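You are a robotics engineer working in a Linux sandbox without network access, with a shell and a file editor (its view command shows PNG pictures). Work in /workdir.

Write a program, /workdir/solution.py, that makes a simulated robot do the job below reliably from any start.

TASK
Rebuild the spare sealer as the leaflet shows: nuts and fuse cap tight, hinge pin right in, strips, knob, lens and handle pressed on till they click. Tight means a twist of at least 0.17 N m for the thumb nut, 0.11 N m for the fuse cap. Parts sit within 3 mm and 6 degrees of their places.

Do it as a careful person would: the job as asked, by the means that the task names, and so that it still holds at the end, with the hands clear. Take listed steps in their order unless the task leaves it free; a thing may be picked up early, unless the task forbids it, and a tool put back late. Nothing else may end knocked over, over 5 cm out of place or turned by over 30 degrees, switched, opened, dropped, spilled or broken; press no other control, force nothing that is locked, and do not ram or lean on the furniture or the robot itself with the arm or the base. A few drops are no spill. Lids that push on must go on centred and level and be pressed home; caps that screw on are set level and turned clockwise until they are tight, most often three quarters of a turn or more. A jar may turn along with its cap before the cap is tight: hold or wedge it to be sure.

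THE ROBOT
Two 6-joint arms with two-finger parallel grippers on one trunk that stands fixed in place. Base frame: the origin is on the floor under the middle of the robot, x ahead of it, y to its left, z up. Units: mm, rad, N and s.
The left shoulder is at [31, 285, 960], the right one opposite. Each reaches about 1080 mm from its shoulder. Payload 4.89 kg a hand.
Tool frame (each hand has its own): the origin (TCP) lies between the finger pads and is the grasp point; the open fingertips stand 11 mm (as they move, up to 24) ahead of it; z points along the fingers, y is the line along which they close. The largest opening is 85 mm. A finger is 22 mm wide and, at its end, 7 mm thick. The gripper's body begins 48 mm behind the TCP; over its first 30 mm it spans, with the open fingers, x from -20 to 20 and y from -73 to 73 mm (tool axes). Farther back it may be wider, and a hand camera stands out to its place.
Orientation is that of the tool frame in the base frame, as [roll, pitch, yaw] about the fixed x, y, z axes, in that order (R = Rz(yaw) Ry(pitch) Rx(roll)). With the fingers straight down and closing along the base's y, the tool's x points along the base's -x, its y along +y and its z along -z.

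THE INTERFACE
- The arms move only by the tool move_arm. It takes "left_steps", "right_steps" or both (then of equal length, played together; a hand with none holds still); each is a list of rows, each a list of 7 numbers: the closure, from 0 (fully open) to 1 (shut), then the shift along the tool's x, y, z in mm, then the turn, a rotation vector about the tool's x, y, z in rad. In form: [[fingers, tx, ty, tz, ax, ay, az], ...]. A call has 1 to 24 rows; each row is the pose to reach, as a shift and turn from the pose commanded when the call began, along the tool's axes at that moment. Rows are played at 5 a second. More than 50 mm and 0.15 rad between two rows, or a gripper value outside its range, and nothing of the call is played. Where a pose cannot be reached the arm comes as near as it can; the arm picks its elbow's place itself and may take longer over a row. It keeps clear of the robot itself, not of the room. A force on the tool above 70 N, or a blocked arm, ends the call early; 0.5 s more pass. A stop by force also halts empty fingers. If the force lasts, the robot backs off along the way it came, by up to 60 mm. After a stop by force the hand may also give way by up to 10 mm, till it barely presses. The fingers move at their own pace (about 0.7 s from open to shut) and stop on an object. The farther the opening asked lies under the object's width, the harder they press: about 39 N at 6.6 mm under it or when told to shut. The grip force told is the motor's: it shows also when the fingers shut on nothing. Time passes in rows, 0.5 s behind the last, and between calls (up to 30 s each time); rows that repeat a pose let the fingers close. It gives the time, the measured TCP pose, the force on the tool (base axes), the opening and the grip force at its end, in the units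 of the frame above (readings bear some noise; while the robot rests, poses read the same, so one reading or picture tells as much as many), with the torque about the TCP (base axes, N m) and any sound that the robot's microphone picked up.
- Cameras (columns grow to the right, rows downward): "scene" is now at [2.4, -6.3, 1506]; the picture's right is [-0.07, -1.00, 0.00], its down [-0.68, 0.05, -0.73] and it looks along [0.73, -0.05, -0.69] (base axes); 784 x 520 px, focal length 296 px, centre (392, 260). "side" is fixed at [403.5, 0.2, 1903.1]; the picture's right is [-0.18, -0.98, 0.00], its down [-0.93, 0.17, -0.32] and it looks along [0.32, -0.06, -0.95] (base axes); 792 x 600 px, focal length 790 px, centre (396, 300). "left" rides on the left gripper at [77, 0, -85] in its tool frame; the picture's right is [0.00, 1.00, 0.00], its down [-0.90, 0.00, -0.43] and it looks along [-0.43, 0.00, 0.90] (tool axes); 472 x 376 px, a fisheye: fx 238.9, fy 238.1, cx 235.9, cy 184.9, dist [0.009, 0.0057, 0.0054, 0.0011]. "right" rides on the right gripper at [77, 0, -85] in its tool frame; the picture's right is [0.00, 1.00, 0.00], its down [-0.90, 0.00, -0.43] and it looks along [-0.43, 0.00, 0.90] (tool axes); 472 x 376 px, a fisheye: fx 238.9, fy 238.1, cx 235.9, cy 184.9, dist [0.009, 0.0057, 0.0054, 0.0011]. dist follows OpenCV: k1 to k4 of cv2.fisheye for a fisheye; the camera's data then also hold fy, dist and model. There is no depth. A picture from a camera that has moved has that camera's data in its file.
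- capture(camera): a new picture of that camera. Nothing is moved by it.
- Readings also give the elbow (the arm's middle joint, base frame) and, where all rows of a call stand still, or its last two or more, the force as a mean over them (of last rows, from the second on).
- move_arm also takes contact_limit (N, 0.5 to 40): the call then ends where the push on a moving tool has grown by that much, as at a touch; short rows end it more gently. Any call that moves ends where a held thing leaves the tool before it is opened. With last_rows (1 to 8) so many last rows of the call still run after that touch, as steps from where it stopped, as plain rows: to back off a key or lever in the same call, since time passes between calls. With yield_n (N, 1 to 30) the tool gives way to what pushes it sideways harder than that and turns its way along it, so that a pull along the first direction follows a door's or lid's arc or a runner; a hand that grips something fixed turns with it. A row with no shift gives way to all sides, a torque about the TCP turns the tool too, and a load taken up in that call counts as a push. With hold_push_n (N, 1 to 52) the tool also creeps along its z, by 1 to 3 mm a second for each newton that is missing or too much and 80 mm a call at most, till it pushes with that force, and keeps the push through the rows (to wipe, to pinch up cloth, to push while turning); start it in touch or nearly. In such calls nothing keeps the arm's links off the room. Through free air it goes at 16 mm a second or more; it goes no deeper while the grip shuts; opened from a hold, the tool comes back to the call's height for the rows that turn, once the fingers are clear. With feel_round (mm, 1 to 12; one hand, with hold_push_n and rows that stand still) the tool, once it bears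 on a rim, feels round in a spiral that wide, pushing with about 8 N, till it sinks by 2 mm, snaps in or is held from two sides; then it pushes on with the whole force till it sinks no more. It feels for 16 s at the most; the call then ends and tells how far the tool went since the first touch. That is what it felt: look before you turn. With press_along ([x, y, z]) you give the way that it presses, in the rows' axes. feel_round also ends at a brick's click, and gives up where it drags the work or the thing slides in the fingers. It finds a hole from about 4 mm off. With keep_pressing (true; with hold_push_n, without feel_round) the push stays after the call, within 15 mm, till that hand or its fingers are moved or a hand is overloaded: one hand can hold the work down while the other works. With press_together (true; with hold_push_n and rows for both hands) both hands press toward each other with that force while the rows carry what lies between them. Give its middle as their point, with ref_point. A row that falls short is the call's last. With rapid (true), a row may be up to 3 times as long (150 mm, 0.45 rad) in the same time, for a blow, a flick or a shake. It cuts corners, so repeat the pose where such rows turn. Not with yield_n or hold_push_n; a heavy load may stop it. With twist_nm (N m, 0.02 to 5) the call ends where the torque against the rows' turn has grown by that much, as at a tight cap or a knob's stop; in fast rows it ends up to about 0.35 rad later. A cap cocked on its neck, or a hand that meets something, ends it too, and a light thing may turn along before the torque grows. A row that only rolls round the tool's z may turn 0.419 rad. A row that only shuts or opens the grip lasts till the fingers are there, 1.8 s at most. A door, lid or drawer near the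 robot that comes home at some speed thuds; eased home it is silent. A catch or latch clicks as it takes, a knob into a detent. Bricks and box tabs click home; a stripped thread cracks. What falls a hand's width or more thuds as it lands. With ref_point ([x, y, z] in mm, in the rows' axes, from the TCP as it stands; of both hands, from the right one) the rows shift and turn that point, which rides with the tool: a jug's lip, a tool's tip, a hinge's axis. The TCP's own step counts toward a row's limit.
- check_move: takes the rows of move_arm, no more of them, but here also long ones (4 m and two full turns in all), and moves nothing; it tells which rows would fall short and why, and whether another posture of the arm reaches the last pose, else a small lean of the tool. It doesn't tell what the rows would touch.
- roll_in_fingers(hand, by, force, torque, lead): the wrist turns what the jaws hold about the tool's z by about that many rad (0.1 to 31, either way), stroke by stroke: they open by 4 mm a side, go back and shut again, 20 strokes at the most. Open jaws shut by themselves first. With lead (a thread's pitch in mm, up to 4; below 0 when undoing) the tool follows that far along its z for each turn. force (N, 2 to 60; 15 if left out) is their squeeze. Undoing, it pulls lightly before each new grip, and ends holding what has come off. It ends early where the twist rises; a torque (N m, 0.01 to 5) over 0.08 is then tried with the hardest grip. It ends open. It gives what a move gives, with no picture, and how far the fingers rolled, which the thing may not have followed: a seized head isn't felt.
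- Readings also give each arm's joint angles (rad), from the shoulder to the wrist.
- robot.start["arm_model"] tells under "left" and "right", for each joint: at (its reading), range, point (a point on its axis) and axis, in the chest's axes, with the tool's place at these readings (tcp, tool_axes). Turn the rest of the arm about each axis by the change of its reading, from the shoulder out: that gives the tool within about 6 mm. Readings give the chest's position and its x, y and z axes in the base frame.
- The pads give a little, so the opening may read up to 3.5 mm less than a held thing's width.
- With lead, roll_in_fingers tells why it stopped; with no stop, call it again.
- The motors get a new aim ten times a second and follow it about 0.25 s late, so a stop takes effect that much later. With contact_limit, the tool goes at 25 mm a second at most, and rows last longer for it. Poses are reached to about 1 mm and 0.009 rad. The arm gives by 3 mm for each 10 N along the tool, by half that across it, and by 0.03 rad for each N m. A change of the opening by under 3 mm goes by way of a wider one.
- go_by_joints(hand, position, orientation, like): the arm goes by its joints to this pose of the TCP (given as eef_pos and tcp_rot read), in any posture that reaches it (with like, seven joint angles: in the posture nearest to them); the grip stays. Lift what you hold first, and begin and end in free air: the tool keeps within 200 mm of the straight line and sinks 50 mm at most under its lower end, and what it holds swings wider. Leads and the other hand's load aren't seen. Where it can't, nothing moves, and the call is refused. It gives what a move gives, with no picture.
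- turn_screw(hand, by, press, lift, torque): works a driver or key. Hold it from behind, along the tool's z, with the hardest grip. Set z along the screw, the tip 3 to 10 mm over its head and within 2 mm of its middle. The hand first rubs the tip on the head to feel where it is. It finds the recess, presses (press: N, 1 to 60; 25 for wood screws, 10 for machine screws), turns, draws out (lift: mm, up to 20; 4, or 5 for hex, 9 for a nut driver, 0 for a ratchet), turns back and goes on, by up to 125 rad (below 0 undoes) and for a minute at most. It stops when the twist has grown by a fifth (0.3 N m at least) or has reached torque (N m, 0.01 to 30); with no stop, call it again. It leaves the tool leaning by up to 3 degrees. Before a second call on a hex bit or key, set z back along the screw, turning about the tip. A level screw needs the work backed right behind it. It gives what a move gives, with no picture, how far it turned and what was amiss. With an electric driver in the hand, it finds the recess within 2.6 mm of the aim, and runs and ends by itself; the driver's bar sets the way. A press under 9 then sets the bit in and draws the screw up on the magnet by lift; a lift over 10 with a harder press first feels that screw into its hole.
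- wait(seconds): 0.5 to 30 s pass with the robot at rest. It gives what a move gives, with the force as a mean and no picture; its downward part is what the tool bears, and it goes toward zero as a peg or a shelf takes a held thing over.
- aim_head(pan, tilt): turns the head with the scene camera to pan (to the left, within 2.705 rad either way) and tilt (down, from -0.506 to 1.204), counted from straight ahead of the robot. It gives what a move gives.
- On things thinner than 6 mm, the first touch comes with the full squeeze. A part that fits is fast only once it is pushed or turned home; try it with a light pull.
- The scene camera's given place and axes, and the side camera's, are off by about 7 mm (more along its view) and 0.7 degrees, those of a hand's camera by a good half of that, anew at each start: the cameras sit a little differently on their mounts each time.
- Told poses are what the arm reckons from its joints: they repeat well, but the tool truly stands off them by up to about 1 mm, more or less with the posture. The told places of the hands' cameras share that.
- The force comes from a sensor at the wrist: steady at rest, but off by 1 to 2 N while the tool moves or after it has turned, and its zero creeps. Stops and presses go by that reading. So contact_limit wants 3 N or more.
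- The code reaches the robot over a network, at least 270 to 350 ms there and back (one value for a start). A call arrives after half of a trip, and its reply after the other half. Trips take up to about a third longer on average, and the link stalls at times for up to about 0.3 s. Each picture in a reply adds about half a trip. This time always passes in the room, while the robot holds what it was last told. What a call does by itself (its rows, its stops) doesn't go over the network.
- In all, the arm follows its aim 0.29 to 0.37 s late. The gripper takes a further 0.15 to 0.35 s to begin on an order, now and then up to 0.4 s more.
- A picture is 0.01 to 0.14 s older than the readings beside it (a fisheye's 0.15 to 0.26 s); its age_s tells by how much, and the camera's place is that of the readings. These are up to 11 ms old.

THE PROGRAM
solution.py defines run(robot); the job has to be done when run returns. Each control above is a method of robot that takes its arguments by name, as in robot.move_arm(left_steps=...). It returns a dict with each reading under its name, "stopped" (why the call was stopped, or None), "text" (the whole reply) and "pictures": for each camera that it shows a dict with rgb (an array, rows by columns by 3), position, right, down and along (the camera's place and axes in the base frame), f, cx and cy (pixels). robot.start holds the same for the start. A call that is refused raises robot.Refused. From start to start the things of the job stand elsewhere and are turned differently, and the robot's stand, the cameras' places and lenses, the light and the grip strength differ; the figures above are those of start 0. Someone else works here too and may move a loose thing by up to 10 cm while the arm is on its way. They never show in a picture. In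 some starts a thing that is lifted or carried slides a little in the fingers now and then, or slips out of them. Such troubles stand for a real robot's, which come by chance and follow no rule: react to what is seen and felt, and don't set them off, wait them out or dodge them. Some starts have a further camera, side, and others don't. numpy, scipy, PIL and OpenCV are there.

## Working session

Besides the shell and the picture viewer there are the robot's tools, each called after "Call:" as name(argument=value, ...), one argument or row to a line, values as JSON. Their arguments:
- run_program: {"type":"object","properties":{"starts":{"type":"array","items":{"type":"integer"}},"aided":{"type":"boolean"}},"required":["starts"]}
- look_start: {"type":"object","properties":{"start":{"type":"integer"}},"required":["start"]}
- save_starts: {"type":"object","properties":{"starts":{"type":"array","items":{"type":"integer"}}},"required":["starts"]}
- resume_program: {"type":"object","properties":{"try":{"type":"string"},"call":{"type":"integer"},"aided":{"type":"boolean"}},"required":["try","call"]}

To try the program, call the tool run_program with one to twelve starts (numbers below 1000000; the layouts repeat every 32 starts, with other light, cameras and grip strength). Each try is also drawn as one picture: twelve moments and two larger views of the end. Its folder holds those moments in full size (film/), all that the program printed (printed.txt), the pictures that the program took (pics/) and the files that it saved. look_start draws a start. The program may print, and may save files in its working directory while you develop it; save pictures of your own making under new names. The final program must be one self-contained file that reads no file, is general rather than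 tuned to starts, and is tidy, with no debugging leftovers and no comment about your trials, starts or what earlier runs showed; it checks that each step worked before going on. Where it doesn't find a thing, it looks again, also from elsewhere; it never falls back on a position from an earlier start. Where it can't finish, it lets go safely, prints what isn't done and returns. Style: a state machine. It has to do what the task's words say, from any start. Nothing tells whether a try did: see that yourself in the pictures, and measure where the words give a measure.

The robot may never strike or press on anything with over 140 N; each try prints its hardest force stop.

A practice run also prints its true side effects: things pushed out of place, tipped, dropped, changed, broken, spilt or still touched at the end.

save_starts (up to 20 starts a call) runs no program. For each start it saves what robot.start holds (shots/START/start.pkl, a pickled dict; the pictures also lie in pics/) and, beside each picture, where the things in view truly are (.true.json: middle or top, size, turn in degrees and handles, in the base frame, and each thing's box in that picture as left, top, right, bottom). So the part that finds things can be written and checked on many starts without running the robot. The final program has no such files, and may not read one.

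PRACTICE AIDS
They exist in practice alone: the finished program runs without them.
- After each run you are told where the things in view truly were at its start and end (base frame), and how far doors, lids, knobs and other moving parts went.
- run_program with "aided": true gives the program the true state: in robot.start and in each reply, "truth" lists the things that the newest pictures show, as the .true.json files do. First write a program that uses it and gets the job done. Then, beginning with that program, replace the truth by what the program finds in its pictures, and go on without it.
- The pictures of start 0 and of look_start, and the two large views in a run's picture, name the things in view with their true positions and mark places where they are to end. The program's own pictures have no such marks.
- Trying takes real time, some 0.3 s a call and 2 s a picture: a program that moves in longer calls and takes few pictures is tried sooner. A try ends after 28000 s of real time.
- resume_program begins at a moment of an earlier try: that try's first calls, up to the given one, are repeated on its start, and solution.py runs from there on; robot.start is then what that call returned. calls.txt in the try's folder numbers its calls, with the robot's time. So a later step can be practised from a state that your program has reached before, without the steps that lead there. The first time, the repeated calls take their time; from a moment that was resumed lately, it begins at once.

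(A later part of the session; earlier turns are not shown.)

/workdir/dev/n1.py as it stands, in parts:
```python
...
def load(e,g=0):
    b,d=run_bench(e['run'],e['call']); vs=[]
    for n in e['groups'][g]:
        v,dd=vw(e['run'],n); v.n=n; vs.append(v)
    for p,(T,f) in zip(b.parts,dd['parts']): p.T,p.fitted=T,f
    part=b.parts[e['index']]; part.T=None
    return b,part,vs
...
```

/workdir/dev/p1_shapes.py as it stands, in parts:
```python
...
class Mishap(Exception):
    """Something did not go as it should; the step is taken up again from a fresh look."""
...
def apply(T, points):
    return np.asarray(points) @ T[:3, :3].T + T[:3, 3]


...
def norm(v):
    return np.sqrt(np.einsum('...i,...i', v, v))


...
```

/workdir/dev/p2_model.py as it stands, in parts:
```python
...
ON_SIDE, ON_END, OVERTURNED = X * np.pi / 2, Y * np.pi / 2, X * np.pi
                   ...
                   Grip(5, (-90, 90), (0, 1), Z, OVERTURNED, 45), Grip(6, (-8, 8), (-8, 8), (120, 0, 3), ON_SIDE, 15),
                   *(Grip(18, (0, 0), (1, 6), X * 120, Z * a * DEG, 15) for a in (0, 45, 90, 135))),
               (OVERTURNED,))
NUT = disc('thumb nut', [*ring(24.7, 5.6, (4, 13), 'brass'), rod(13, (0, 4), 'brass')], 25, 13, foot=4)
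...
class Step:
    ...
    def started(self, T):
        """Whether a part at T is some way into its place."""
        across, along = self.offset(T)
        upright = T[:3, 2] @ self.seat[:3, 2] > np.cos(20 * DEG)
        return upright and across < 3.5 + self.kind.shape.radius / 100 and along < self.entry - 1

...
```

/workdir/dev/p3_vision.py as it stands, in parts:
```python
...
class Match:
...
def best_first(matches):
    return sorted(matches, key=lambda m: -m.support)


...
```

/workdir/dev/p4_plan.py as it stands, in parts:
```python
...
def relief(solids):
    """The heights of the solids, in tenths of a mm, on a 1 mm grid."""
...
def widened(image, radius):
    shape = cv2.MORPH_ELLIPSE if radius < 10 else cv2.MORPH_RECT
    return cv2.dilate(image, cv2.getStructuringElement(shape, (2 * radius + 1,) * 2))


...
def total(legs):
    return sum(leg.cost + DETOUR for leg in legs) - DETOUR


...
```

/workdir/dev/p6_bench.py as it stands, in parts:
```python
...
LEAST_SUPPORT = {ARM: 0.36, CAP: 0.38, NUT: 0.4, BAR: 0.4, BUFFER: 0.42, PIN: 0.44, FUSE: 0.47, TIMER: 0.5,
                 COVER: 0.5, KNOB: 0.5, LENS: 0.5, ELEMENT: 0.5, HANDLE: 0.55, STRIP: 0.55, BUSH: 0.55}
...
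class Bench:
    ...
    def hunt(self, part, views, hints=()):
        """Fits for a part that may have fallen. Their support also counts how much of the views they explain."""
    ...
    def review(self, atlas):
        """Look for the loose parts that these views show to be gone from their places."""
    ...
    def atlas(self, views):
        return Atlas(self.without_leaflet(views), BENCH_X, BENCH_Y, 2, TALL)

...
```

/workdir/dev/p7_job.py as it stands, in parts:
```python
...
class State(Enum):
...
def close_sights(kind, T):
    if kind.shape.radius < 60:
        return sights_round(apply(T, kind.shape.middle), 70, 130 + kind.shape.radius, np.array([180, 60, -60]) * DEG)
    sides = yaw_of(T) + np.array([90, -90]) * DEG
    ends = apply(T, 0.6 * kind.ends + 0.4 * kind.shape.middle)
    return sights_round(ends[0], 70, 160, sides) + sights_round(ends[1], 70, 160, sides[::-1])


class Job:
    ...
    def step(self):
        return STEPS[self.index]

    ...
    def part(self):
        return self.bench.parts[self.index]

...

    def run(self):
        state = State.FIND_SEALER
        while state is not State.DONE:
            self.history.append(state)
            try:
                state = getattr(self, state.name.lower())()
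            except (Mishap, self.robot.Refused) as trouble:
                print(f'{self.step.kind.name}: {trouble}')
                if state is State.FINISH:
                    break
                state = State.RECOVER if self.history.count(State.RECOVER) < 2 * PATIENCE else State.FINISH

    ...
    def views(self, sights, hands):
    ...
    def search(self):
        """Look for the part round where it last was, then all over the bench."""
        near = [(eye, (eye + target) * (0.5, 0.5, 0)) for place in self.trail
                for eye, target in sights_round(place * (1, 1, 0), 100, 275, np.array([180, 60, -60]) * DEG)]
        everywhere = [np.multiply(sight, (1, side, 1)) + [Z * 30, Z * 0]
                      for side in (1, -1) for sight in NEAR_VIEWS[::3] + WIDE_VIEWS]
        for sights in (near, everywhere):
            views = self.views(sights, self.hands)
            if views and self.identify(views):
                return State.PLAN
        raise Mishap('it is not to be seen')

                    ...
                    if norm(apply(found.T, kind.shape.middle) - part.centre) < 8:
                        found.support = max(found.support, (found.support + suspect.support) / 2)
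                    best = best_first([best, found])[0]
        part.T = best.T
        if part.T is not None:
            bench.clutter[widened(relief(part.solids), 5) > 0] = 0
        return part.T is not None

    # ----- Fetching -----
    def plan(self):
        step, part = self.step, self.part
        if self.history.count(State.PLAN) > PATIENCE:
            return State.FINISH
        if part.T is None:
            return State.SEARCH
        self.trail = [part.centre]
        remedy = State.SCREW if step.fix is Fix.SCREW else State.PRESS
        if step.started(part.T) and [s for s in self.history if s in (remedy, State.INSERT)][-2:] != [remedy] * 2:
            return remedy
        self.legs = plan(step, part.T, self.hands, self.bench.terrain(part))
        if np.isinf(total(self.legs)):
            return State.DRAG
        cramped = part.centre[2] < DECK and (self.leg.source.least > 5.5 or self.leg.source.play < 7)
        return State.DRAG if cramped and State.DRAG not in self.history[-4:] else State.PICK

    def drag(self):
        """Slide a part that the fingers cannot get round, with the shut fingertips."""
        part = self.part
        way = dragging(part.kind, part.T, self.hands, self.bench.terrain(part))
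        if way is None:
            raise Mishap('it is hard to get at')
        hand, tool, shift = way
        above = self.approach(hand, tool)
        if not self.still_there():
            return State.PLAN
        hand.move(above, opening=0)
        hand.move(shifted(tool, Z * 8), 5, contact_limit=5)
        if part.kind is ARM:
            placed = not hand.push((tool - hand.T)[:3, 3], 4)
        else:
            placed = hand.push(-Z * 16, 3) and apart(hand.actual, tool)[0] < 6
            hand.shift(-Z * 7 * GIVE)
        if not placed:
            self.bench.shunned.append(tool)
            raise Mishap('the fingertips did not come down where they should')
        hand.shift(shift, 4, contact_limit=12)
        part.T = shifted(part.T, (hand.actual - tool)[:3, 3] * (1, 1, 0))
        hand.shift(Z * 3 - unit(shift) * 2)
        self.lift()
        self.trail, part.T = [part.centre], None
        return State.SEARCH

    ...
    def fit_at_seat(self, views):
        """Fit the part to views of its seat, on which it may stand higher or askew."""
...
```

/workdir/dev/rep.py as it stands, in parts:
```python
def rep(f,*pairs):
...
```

```bash
cd /workdir && cat dev/p5_hand.py dev/e_debug.py dev/rep.py dev/n3.py dev/n6.py
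```

```text
# --------------------------------------------------------------------------
# Moving a hand
# --------------------------------------------------------------------------
SCATTER = np.diag([0.45] * 3 + [0.004] * 3) ** 2      # of the poses reached about those commanded
EMPTY = 1.5                                # fingers closer than this hold nothing
GIVE = 0.3                                 # mm by which the arm gives for each newton


def between(start, goal, step, angle=0.14):
    """Poses along the straight way to a goal, no farther apart than a step and an angle."""
    way, swing = goal[:3, 3] - start[:3, 3], turn_vector(goal[:3, :3] @ start[:3, :3].T)
    n = int(max(norm(way) / step, norm(swing) / angle)) + 1
    return [pose(start[:3, 3] + way * k / n, turn(swing * k / n) @ start[:3, :3]) for k in range(1, n + 1)]


def apart(A, B):
    """The distance and the angle between two poses."""
    return norm(A[:3, 3] - B[:3, 3]), norm(turn_vector(A[:3, :3] @ B[:3, :3].T))


def thinned(path, step, angle):
    """As few poses along a path as keep within a step and an angle of each other."""
    dense = [T for A, B in zip(path, path[1:]) for T in between(A, B, step / 6, angle / 6)]
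    kept = [path[0]]
    for T, following in zip(dense, dense[1:]):
        distance, swing = apart(kept[-1], following)
        if distance > step or swing > angle:
            kept.append(T)
    return kept[1:] + [path[-1]]


class Hand(Arm):
    def __init__(self, robot, name, bench, sounds):
        super().__init__(name, bench)
        self.robot = robot
        self.mount = np.eye(4)             # from the camera's told pose to its true one
        self.tint = None
        self.parked = False
        self.sounds = sounds               # a list to which it adds what it hears
        self.reply = robot.start
        self.aim = self.reckoned()         # the commanded pose, in the base frame
        self.doubt = SCATTER               # the covariance of its error
        self.opening = min(self.gap, OPENING)

    def reading(self, name):
        return np.asarray(self.reply[f'{self.name}_{name}'], float)

    def reckoned(self):
        roll, pitch, yaw = self.reading('tcp_rot')
        return pose(self.reading('eef_pos'), turn(Z * yaw) @ turn(Y * pitch) @ turn(X * roll))

    @property
    def T(self):
        return inverse(self.bench) @ self.aim

    @property
    def actual(self):
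        """The tool's pose at its measured place."""
        return inverse(self.bench) @ pose(self.reading('eef_pos'), self.aim[:3, :3])

    @property
    def gap(self):
        return float(self.reading('finger_gap'))

    @property
    def force(self):
        return self.reading('force') @ self.bench[:3, :3]

    @property
    def twist(self):
        return self.reading('wrist_torque')[2]

    def track(self, aim):
        """Note a newly commanded pose. Rows are relative, so the readings are used to keep it from drifting."""
        lever = np.eye(6)
        lever[:3, 3:] = np.cross(np.eye(3), (aim - self.aim)[:3, 3]).T
        doubt = lever @ self.doubt @ lever.T + SCATTER / 200
        gain = doubt @ np.linalg.inv(doubt + SCATTER)
        measured = self.reckoned()
        miss = np.r_[(measured - aim)[:3, 3], turn_vector(measured[:3, :3] @ aim[:3, :3].T)]
        self.aim, self.doubt = nudged(aim, aim[:3, 3], gain @ miss), doubt - gain @ doubt

    def follow(self, poses, opening=None, **options):
        """Play poses as rows. Gives the reason if the call was stopped."""
        self.opening = self.opening if opening is None else float(np.clip(opening, 0, OPENING))
        for first in range(0, len(poses), 24):
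            some = poses[first:first + 24]
            moves = inverse(self.T) @ np.array(some)
            rows = [[1 - self.opening / OPENING, *map(float, (*M[:3, 3], *turn_vector(M[:3, :3])))] for M in moves]
            self.reply = self.robot.move_arm(**{f'{self.name}_steps': rows}, **options)
            self.sounds.append(self.reply.get('heard') or '')
            aim, measured, stopped = self.bench @ some[-1], self.reckoned(), self.reply['stopped']
            if stopped and "on the row's line" in stopped and apart(aim, self.aim)[1] < 0.003:
                way = unit((aim - self.aim)[:3, 3])
                aim = shifted(self.aim, way * (way @ (measured - self.aim)[:3, 3]))
            elif stopped or 'hold_push_n' in options:
                aim, self.doubt = measured, 2 * SCATTER
            distance, angle = apart(aim, measured)
            if distance > 10 or angle > 0.06:
                aim, self.doubt, stopped = measured, 100 * SCATTER, stopped or 'the arm fell short'
            if stopped:
                self.aim, self.doubt = aim, self.doubt + SCATTER / 4
                return stopped
            if max(apart(aim, self.aim)) > 0.001:
                self.track(aim)
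        return None

    def move(self, goal, step=20.0, opening=None, **options):
        return self.follow(between(self.T, goal, step), opening, **options)

    def shift(self, way, step=20.0, opening=None, **options):
        return self.move(shifted(self.T, way), step, opening, **options)

    def jaws(self, opening):
        self.follow([self.T], opening)

    def grasp(self, width):
        """Shut the fingers. Tells whether they stop on something of this width."""
        self.jaws(0)
        return max(width - 4, EMPTY) < self.gap < width + 4

    def roll(self, poses):
        """Follow poses round the tool's axis, going on when a light grip is taken for a lost one."""
        while poses and self.follow(poses, rapid=True):
            if self.gap < EMPTY or 'left the tool' not in (self.reply['stopped'] or ''):
                raise Mishap(f'the {self.name} hand was held up in turning')
            poses = poses[np.argmin([apart(T, self.T)[1] for T in poses]) + 1:]

    def push(self, way, force):
        """Go slowly along a way. Tells whether something stopped it with this force."""
        return bool(self.shift(way, 2, contact_limit=force))

    def feel(self, way, radius):
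        """Press along a way and feel round for a hole."""
        along = [float(a) for a in way @ self.T[:3, :3]]
        if not self.follow([self.T] * 2, hold_push_n=8, press_along=along, feel_round=radius):
            self.aim = shifted(self.reckoned(), -GIVE * self.reading('force'))
            self.doubt = np.diag([2.0] * 3 + [0.004] * 3) ** 2
            self.move(self.actual)

    def travel(self, goal, terrain, opening=None, load=None):
        """Go to a pose over the top of everything; load holds points of a carried part, in the tool frame."""
        widths = {round(self.gap), round(self.gap if opening is None else opening)}
        points = np.vstack([hull(min(w, OPENING), 0) for w in widths] + ([] if load is None else [load]))
        path = self.route(self.T, goal, terrain, points)
        self.parked = False
        step, angle = (46, 0.3) if load is None else (26, 0.14)
        poses = between(self.T, path[0], step / 2) + thinned(path, step, angle) + between(path[-1], goal, 15)
        stopped = self.follow(poses + [goal], opening, rapid=load is None)
        if stopped:
            raise Mishap(f'the {self.name} hand was held up: {stopped}')

    def look(self):
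        picture = self.robot.capture(camera=self.name)['pictures'][self.name]
        told = inverse(self.bench) @ camera_pose(picture)
        fingers = Shape(*gripper(min(self.gap, OPENING)).moved(inverse(CAMERA @ self.mount))[:14])
        view = View(picture, told @ self.mount, fingers, self.tint)
        view.tool = told @ inverse(CAMERA)
        self.tint = view.tint if self.tint is None else self.tint
        return view

    def calibrate(self, views, sigma, reaches):
        """Fit this arm's bench frame (x, y, z, yaw) and its camera's mount to views of the sealer."""
        def placed(x):
            return self.bench @ flat(*x[:4]), pose(x[4:7] + self.mount[:3, 3], turn(x[7:]) @ self.mount[:3, :3])

        def cameras(x):
            bench, mount = placed(x)
            return [inverse(bench) @ view.told @ mount for view in views]

        x, support, _ = adjust(LANDMARKS, views, cameras, (*sigma, 3, 3, 6, 0.007, 0.007, 0.007), reaches, None, 330)
        for view, C in zip(views, cameras(x)):
            view.C = C
        self.bench, self.mount = placed(x)
        return support
import sys,pickle,time,traceback,os
np.set_printoptions(precision=2,suppress=True,linewidth=200)
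def xyzr(T): return np.r_[T[:3,3],turn_vector(T[:3,:3])/DEG]
class Spy:
    def __init__(s,r): s.r=r; s.start=r.start; s.Refused=r.Refused; s.n=0; s.job=None; s.t=0; s.true=None; s.state=''
    def truth(s,o):
        j=s.job
        if 'truth' in o and j.hand:
            tt=o['truth']; tt=tt['things'] if isinstance(tt,dict) else tt
            s.true=[apply(inverse(j.hand.bench),np.array(t['centre'],float)).round(1).tolist()+[round(t['yaw']-yaw_of(j.hand.bench)/DEG),t['tilt']] for t in tt if t['name'].split()[-1]==j.step.kind.name.split()[-1] or (j.step.kind is HANDLE and 'handle' in t['name'])]; return s.true
        return ''
    def move_arm(s,**k):
        s.n+=1; o=s.r.move_arm(**k); n='left' if 'left_steps' in k else 'right'; rows=k.pop(n+'_steps'); s.t=o['time']
        h=[h for h in s.job.hands if h.name==n][0]
        extra={a[-12:]:b for a,b in o.items() if not a.startswith(('left_','right_','chest','head')) and a not in('time','stopped','text','pictures','truth') and 'joints allow' not in a and 'stopped in' not in a}
        opt=' '.join(f'{a[:5]}{b}' for a,b in k.items() if a not in('press_along','rapid'))
        key=''.join(c for c in (o['stopped'] or '').split('):')[-1] if not c.isdigit())
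        if key and key not in s.__dict__: s.__dict__[key]=1; print('STOP',o['stopped'])
        for w in ('click','crack','sound'):
            if w in o['text'] and w not in s.__dict__: s.__dict__[w]=1; print('TEXT',o['text'][max(o['text'].index(w)-80,0):][:200].replace('\n',' | '))
        print(f"   #{s.n} t{o['time']:.0f} {n[0]}{len(rows)} {opt} >",apply(inverse(h.bench),np.array(o[n+'_eef_pos'])).round(1),'F',*o[n+'_force'],'M',*o[n+'_wrist_torque'],'g',o[n+'_finger_gap'],o[n+'_grasp_force'],(o['stopped'] or '').replace('stopped in ','').replace(f' ({n} hand)','')[:48],extra or '','REACH' if 'out of reach' in o['text'] else '')
        return o
    def capture(s,**k):
        s.n+=1; o=s.r.capture(**k); print(f'   #{s.n} capture',k['camera'],s.truth(o)); return o
    def __getattr__(s,a):
        s.n+=1; return getattr(s.r,a)
def _wrap(cls,name,before=None,after=None):
    f=getattr(cls,name)
    def g(self,*a,**k):
        c=before(self,*a,**k) if before else None
        r=f(self,*a,**k)
        if after: after(self,c,r,*a,**k)
        return r
    setattr(cls,name,g)
def _save(j,n):
    j.robot.state=n
    print(f'== {n} {j.index} {j.step.kind.name} t{j.robot.t} call{j.robot.n} cpu{time.process_time():.0f}')
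    if n in('plan','finish') and j.bench:
        os.makedirs('st',exist_ok=True)
        pickle.dump(dict(index=j.index,trail=j.trail,history=[h.name for h in j.history[:-1]],hand=j.hand.name,parts=[(p.T,p.fitted) for p in j.bench.parts],L=j.bench.leaflet,clutter=cv2.imencode('.png',j.bench.clutter.astype(np.uint16))[1],hands=[(h.name,h.bench,h.mount,h.tint,h.parked) for h in j.hands]),open(f'st/{j.robot.n}.pkl','wb'))
for _s in State:
    if hasattr(Job,_s.name.lower()): _wrap(Job,_s.name.lower(),lambda j,n=_s.name.lower():_save(j,n))
def _desc(legs): return 'NONE' if not np.isfinite(total(legs)) else '>'.join(f"{l.hand.name[0]}{l.cost:.0f}"+('' if l.width==l.source.kind.grips[0].width else f'w{l.width:.0f}')+('' if l.source.play in(12,30) else f'p{l.source.play}')+'^'*l.goal.aloft for l in legs)
_wrap(Job,'plan',None,lambda j,c,r:r in(State.PICK,State.DRAG) and print('PLAN',_desc(j.legs),'hold',j.leg.hold[:3,3],'pitch',round(np.arctan2(-j.leg.hold[0,2],-j.leg.hold[2,2])/DEG),'part',xyzr(j.part.T)))
def _pose(k,T): return f"{apply(T,k.shape.middle).round(1)} tilt {np.arccos(np.clip(T[2,2],-1,1))/DEG:.0f} dir {np.arctan2(*T[1::-1,2 if k.turns==ROUND else 0])/DEG:.0f}"
_wrap(Job,'fit_at_seat',None,lambda j,c,r,v:print('CHECK' if _spy.state=='check' else 'ATSEAT',len(v),np.array(j.step.offset(r.T)),round(r.support,2),round(r.seen,2)))
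_wrap(Job,'identify',None,lambda j,c,r,a:print('FOUND',_pose(j.part.kind,j.part.T) if r else None,'true',_spy.true))
_wrap(Job,'tighten',None,lambda j,c,r,*a:print('TIGHT',round(r*100)))
_wrap(Job,'candidates',None,lambda j,c,r,*a:print('HUNT',len(r),*[f'{m.support:.2f} {_pose(j.part.kind,m.T)};' for m in r[:7:3]]))
_wrap(Job,'see_held',lambda j,*a,**k:j.held,lambda j,c,r,*a,**k:print('HELD',j.held[:3,3]-c[:3,3],xyzr(j.held@inverse(c))[3:]))
_wrap(Job,'seat_in',None,lambda j,c,r,*a:print('SEAT',r[:3,3]-j.step.seat[:3,3],xyzr(r@inverse(j.step.seat))[5].round(2)))
_wrap(Job,'height_over',None,lambda j,c,r,seat:print('OVER',xyzr(inverse(seat@j.leg.turn_at_goal)@j.hand.actual@j.held)))
_wrap(Hand,'calibrate',None,lambda h,c,r,*a:print('CAL',xyzr(h.bench),xyzr(h.mount),r))
_wrap(Bench,'ranked',None,lambda b,c,r,*a:setattr(b,'fits',r))
_wrap(Bench,'seek',None,lambda b,c,r,p,*a:print('SEEK',p.kind.name,None if r is None else xyzr(r),np.array([m.support for m in b.fits[:4]])))
def _look(h,aim,v):
    print('      aim miss',(v.tool-h.T)[:3,3],xyzr(v.tool@inverse(h.T))[3:]) if _spy.state in('pick','insert') else None
_wrap(Hand,'look',lambda h:h.aim,_look)
_wrap(View,'__init__',None,lambda v,c,r,p,*a,**k:setattr(v,'pic',p))
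def _keep(h,c,v):
    j=_spy.job; os.makedirs('vw',exist_ok=True); p={a:b for a,b in v.pic.items() if a!='rgb'}; p['png']=cv2.imencode('.png',np.asarray(v.pic['rgb'],np.uint8))[1]; v.n=_spy.n
    pickle.dump(dict(true=_spy.true,p=p,hand=h.name,B=h.bench,M=h.mount,gap=h.gap,tint=h.tint,T=h.T,held=j.held,index=j.index,state=_spy.state,parts=[(q.T,q.fitted) for q in j.bench.parts]),open(f'vw/{_spy.n}.pkl','wb'))
_wrap(Hand,'look',None,_keep)
_match=match; _best={}
def match(shape,T,views,*a,**k):
    m=_match(shape,T,views,*a,**k)
    if len(views)==1 and _spy.job.legs and shape is _spy.job.step.kind.shape and _spy.state!='search' and m.support>_best.get(_spy.n,-1):
        _best[_spy.n]=m.support
        v=views[0]; im=cv2.resize(v.rgb[...,::-1],None,fx=2,fy=2,interpolation=cv2.INTER_CUBIC)
        for q in v.project(apply(m.T,shape.outline(apply(inverse(m.T),v.C[:3,3]))[0]))*2+.5:
            if np.abs(q).max()<3000: cv2.circle(im,tuple(np.round(q*16).astype(int)),10,(255,0,255),-1,cv2.LINE_AA,4)
        os.makedirs('ov',exist_ok=True); cv2.imwrite(f'ov/{_spy.n}.jpg',im); print(f'      match {m.support:.2f} seen {m.seen:.2f}',m.T[:3,3]-T[:3,3],xyzr(m.T@inverse(T))[3:])
    return m
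RESUME=None
SAB=None
def _sabotage(j):
    """SAB: dict(drop=steps, noscrew, last)"""
    rng=np.random.default_rng(int(os.getcwd().split('start')[-1].split('_')[0])); todo=set(SAB.get('drop',())); follow=Hand.follow; carry=Job.carry; fin=Job.finish
    def f(h,poses,*a,**k):
        if getattr(h,'sab',0):
            h.sab=0; todo.discard(j.index); n=int(rng.uniform(0.1,0.9)*len(poses))+1; print('SABOTAGE',n,len(poses),poses[n-1][:3,3])
            follow(h,poses[:n],*a,**k); follow(h,(poses[n:]+poses[-1:]*3)[:3],h.gap+8); h.jaws(0); return 'dropped on purpose'
        return follow(h,poses,*a,**k)
    def c(j,T): j.hand.sab=j.index in todo; carry(j,T)
    def finish(j):
        if j.index>=SAB.get('last',17) or j.held is not None or j.bench.parts[17].fitted: return fin(j)
        print('skip: GAVE UP'); j.part.fitted=True; j.index+=1; j.sounds.clear(); j.history,j.trail,j.bench.shunned=[],[],[]; return State.PLAN
    Hand.follow=f; Job.carry=c; Job.finish=finish
    if SAB.get('noscrew'):
        def screw(j): j.part.T=shifted(j.step.seat,Z*j.step.thread); j.part.fitted=True; j.index+=1; j.history,j.trail,j.bench.shunned=[],[],[]; return State.PLAN
        Job.screw=screw
def run(robot):
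    global _spy,PATIENCE
    out=sys.stdout; sys.stdout=open('log.txt','w',buffering=1)
    _spy=Spy(robot); j=_spy.job=Job(_spy)
    if SAB: _sabotage(j); PATIENCE=SAB.get('patience',PATIENCE); j.index=SAB.get('first',0)
    if SAB and 'until' in SAB:
        pl=Job.plan
        def plan_(j):
            if _spy.t>SAB['until'] or j.index>SAB.get('last',17): print('skip: TIME'); return State.DONE
            return pl(j)
        Job.plan=plan_
    if RESUME:
        d=pickle.load(open(RESUME,'rb')); j.index=d['index']; j.bench=Bench(d['L']); j.bench.clutter=cv2.imdecode(d['clutter'],-1).astype(np.int16)
        for p,(T,f) in zip(j.bench.parts,d['parts']): p.T,p.fitted=T,f
        for n,B,M,ti,pk in d['hands']:
            h=Hand(_spy,n,B,j.sounds); h.mount,h.tint,h.parked=M,ti,pk; j.hands.append(h)
            if n==d['hand']: j.hand=h
        def go(): j.trail=d['trail']; j.history=[State[n] for n in d['history']]; return State.PLAN
        j.find_sealer=go
    try: j.run()
    except Exception: traceback.print_exc(file=sys.stdout); raise
    finally: sys.stdout=out
def rep(f,*pairs):
    f='/workdir/dev/'+f; s=open(f).read()
    for a,b in zip(pairs[::2],pairs[1::2]):
        if isinstance(a,tuple):
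            assert s.count(a[0])==1,(s.count(a[0]),a[0]); i=s.index(a[0]); j=s.index(a[1],i+1) if a[1] else len(s); s=s[:i]+b+s[j:]
        else:
            assert s.count(a)==1,(s.count(a),a); s=s.replace(a,b)
    open(f,'w').write(s)
from n1 import *
def err(kind,T,true):
    c=apply(T,kind.shape.middle); t=min(true,key=lambda t:norm(c-t[:3])); tilt=np.arccos(np.clip(T[2,2],-1,1))/DEG; tt=t[4]
    if kind is BAR: tt=abs((tt+45)%90-45)
    if kind in(BUSH,BUFFER,FUSE): tt=min(tt,180-tt)
    if kind is PIN: tt=tilt
    return norm(c-t[:3]),tilt,tt
def one(k):
    e=eps[k]; out=[]; hints=[]
    for g in range(min(len(e['groups']),3)):
        b,part,vs=load(e,g); j=Job(None); j.bench=b; j.index=e['index']; t=time.time()
        if g and (len(vs)>4 or min(norm((np.mean([v.C[:3,3] for v in vs],0)-t[:3])[:2]) for t in e['true'])>90): continue
        fits=j.candidates(vs,hints); m=fits[0]
        out.append((m.support,*err(part.kind,m.T,e['true']),m.T))
        if g: break
        hints=[m.T]
    return k,out
if __name__=='__main__':
    from multiprocessing import Pool
    R=pickle.load(open('/tmp/n3b.pkl','rb')) if os.path.exists('/tmp/n3b.pkl') else {}
    N=dict(Pool(2).map(one,eval(sys.argv[1]),1)); R.update(N); pickle.dump(R,open('/tmp/n3b.pkl','wb')); n=0
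    for k,out in N.items():
        e=eps[k]; kind=STEPS[e['index']].kind; f=out[-1]
        if f[1]<4.5 and abs(f[2]-f[3])<9 and f[0]>0.9*LEAST_SUPPORT[kind] and out[0][1]<15: n+=1
        else: print(k,e['run'][1:3]+'s'+e['run'][9:],kind.name.split()[-1],'guess'*e.get('guess',0),f'true t{f[3]:.0f}:',*[f"s{f[0]:.2f} e{f[1]:.0f} t{f[2]:.0f} |" for f in out])
    print(n,len(N))
from n1 import *
R=pickle.load(open('/tmp/n3b.pkl','rb'))
def desc(legs): return 'NONE' if not np.isfinite(total(legs)) else '>'.join(f"{l.hand.name[0]}{l.cost:.0f}"+('' if l.width==l.source.kind.grips[0].width else f'w{l.width:.0f}')+('' if l.source.play in(12,30) else f'p{l.source.play}')+'^'*l.goal.aloft for l in legs)
def setup(k):
    e=eps[k]; b,d=run_bench(e['run'],e['call']); part=b.parts[e['index']]; part.T=max(R[k],key=lambda f:f[0]+0.3*(f is R[k][-1]))[-1]
    return b,part,STEPS[e['index']],[Arm(h[0],h[1]) for h in d['hands']]
def one(k):
    e=eps[k]; b,part,step,arms=setup(k)
    if step.started(part.T): return ''
    t=time.time(); legs=plan(step,part.T,arms,b.terrain(part)); s=desc(legs)
    if total(legs)<6 and legs[0].source.play>4: return ''
    if s=='NONE' or legs[0].source.least>5.5 or legs[0].source.play<7:
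        w=dragging(part.kind,part.T,arms,b.terrain(part)); s+=' drag '+str(w and w[2][:2].round())
    return f"{k} {part.kind.name.split()[-1]} {part.centre.round()} t{np.arccos(part.T[2,2].clip(-1,1))/DEG:.0f} {s} {time.time()-t:.0f}s\n"
if __name__=='__main__':
    from multiprocessing import Pool
    import re
    print(re.sub(r'\.? +',' ',''.join(Pool(2).map(one,eval(sys.argv[1]),1))))
```

```bash
cd /workdir/dev && mkdir -p bak4 && cp p*.py bak4/ && python3 - <<'E'
from rep import rep
rep('p7_job.py',
("        for sights in (near, everywhere):\n","    # ----- Fetching -----"),
'''        part, least = self.part, LEAST_SUPPORT[self.part.kind]
        best = Match(None, 0.45 * least, 0)
        for sights in (near, everywhere):
            if best.support < 0.8 * least:
                best = best_first([best, *self.inspected(self.views(sights, self.hands))])[0]
        part.T = best.T
        if part.T is None:
            raise Mishap('it is not to be seen')
        self.bench.clutter[widened(relief(part.solids), 5) > 0] = 0
        return State.PLAN

    def candidates(self, views, hints=()):
        """Where the part may be, the likeliest first."""
        return best_first([self.fit_at_seat(views), *self.bench.hunt(self.part, views, hints)]) if views else []

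    def inspected(self, views):
        """Fits from a close look at whatever may be the part."""
        kind, places, fits = self.part.kind, [], []
        if views:
            self.bench.review(self.bench.atlas(views))
        for suspect in self.candidates(views):
            if suspect.support < 0.12 or len(places) > 2 or any(m.support > LEAST_SUPPORT[kind] + 0.08 for m in fits):
                break
            centre = apply(suspect.T, kind.shape.middle)
            if all(norm(centre - place) > 15 for place in places):
                places.append(centre)
                for found in self.candidates(self.views(close_sights(kind, suspect.T), self.hands), [suspect.T])[:1]:
                    if norm(apply(found.T, kind.shape.middle) - centre) < 8:
                        found.support = max(found.support, (found.support + suspect.support) / 2)
                    fits.append(found)
        return fits

''',
"""        if step.started(part.T) and [s for s in self.history if s in (remedy, State.INSERT)][-2:] != [remedy] * 2:
""","""        if step.started(part.T) and self.tried(remedy, State.INSERT)[-2:] != [remedy] * 2:
""",
"""        return State.DRAG if cramped and State.DRAG not in self.history[-4:] else State.PICK
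""","""        return State.DRAG if cramped and self.tried(State.DRAG, State.PICK)[-1:] != [State.DRAG] else State.PICK
""",
"""        if way is None:
            raise Mishap('it is hard to get at')
""","""        if way is None and np.isfinite(total(self.legs)):
            return State.PICK
        if way is None:
            raise Mishap('it is hard to get at')
""",
"""    def run(self):
        state = State.FIND_SEALER
""",'''    def tried(self, *states):
        return [state for state in self.history if state in states]

    def run(self):
        state = State.FIND_SEALER
''')
rep('p2_model.py',
"""for a in (0, 45, 90, 135))),
               (OVERTURNED,))""","""for a in (0, 45, 90, 135))),
               (OVERTURNED, ON_SIDE))""")
E
python3 n3.py '[232,189,156]'; python3 n6.py '[232,189,156]'; python3 - <<'E'
import pickle
eps=pickle.load(open('/workdir/dev/eps.pkl','rb'))
print([k for k,e in enumerate(eps) if e['index']==3])
E
```

```text
232 17s5 element  true t90: s0.11 e37 t1 | s0.14 e32 t0 |
189 17s2 arm  true t2: s0.27 e2 t0 | s0.17 e1 t3 |
156 17s1 pin  true t85: s0.31 e1 t85 | s0.33 e1 t85 |
0 3

[15, 20, 28, 41, 50, 59, 64, 72, 81, 82, 93, 99, 109, 119, 125, 136, 137, 142, 151, 159, 167, 175, 184, 191, 200, 214, 223, 232, 244, 245]
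```

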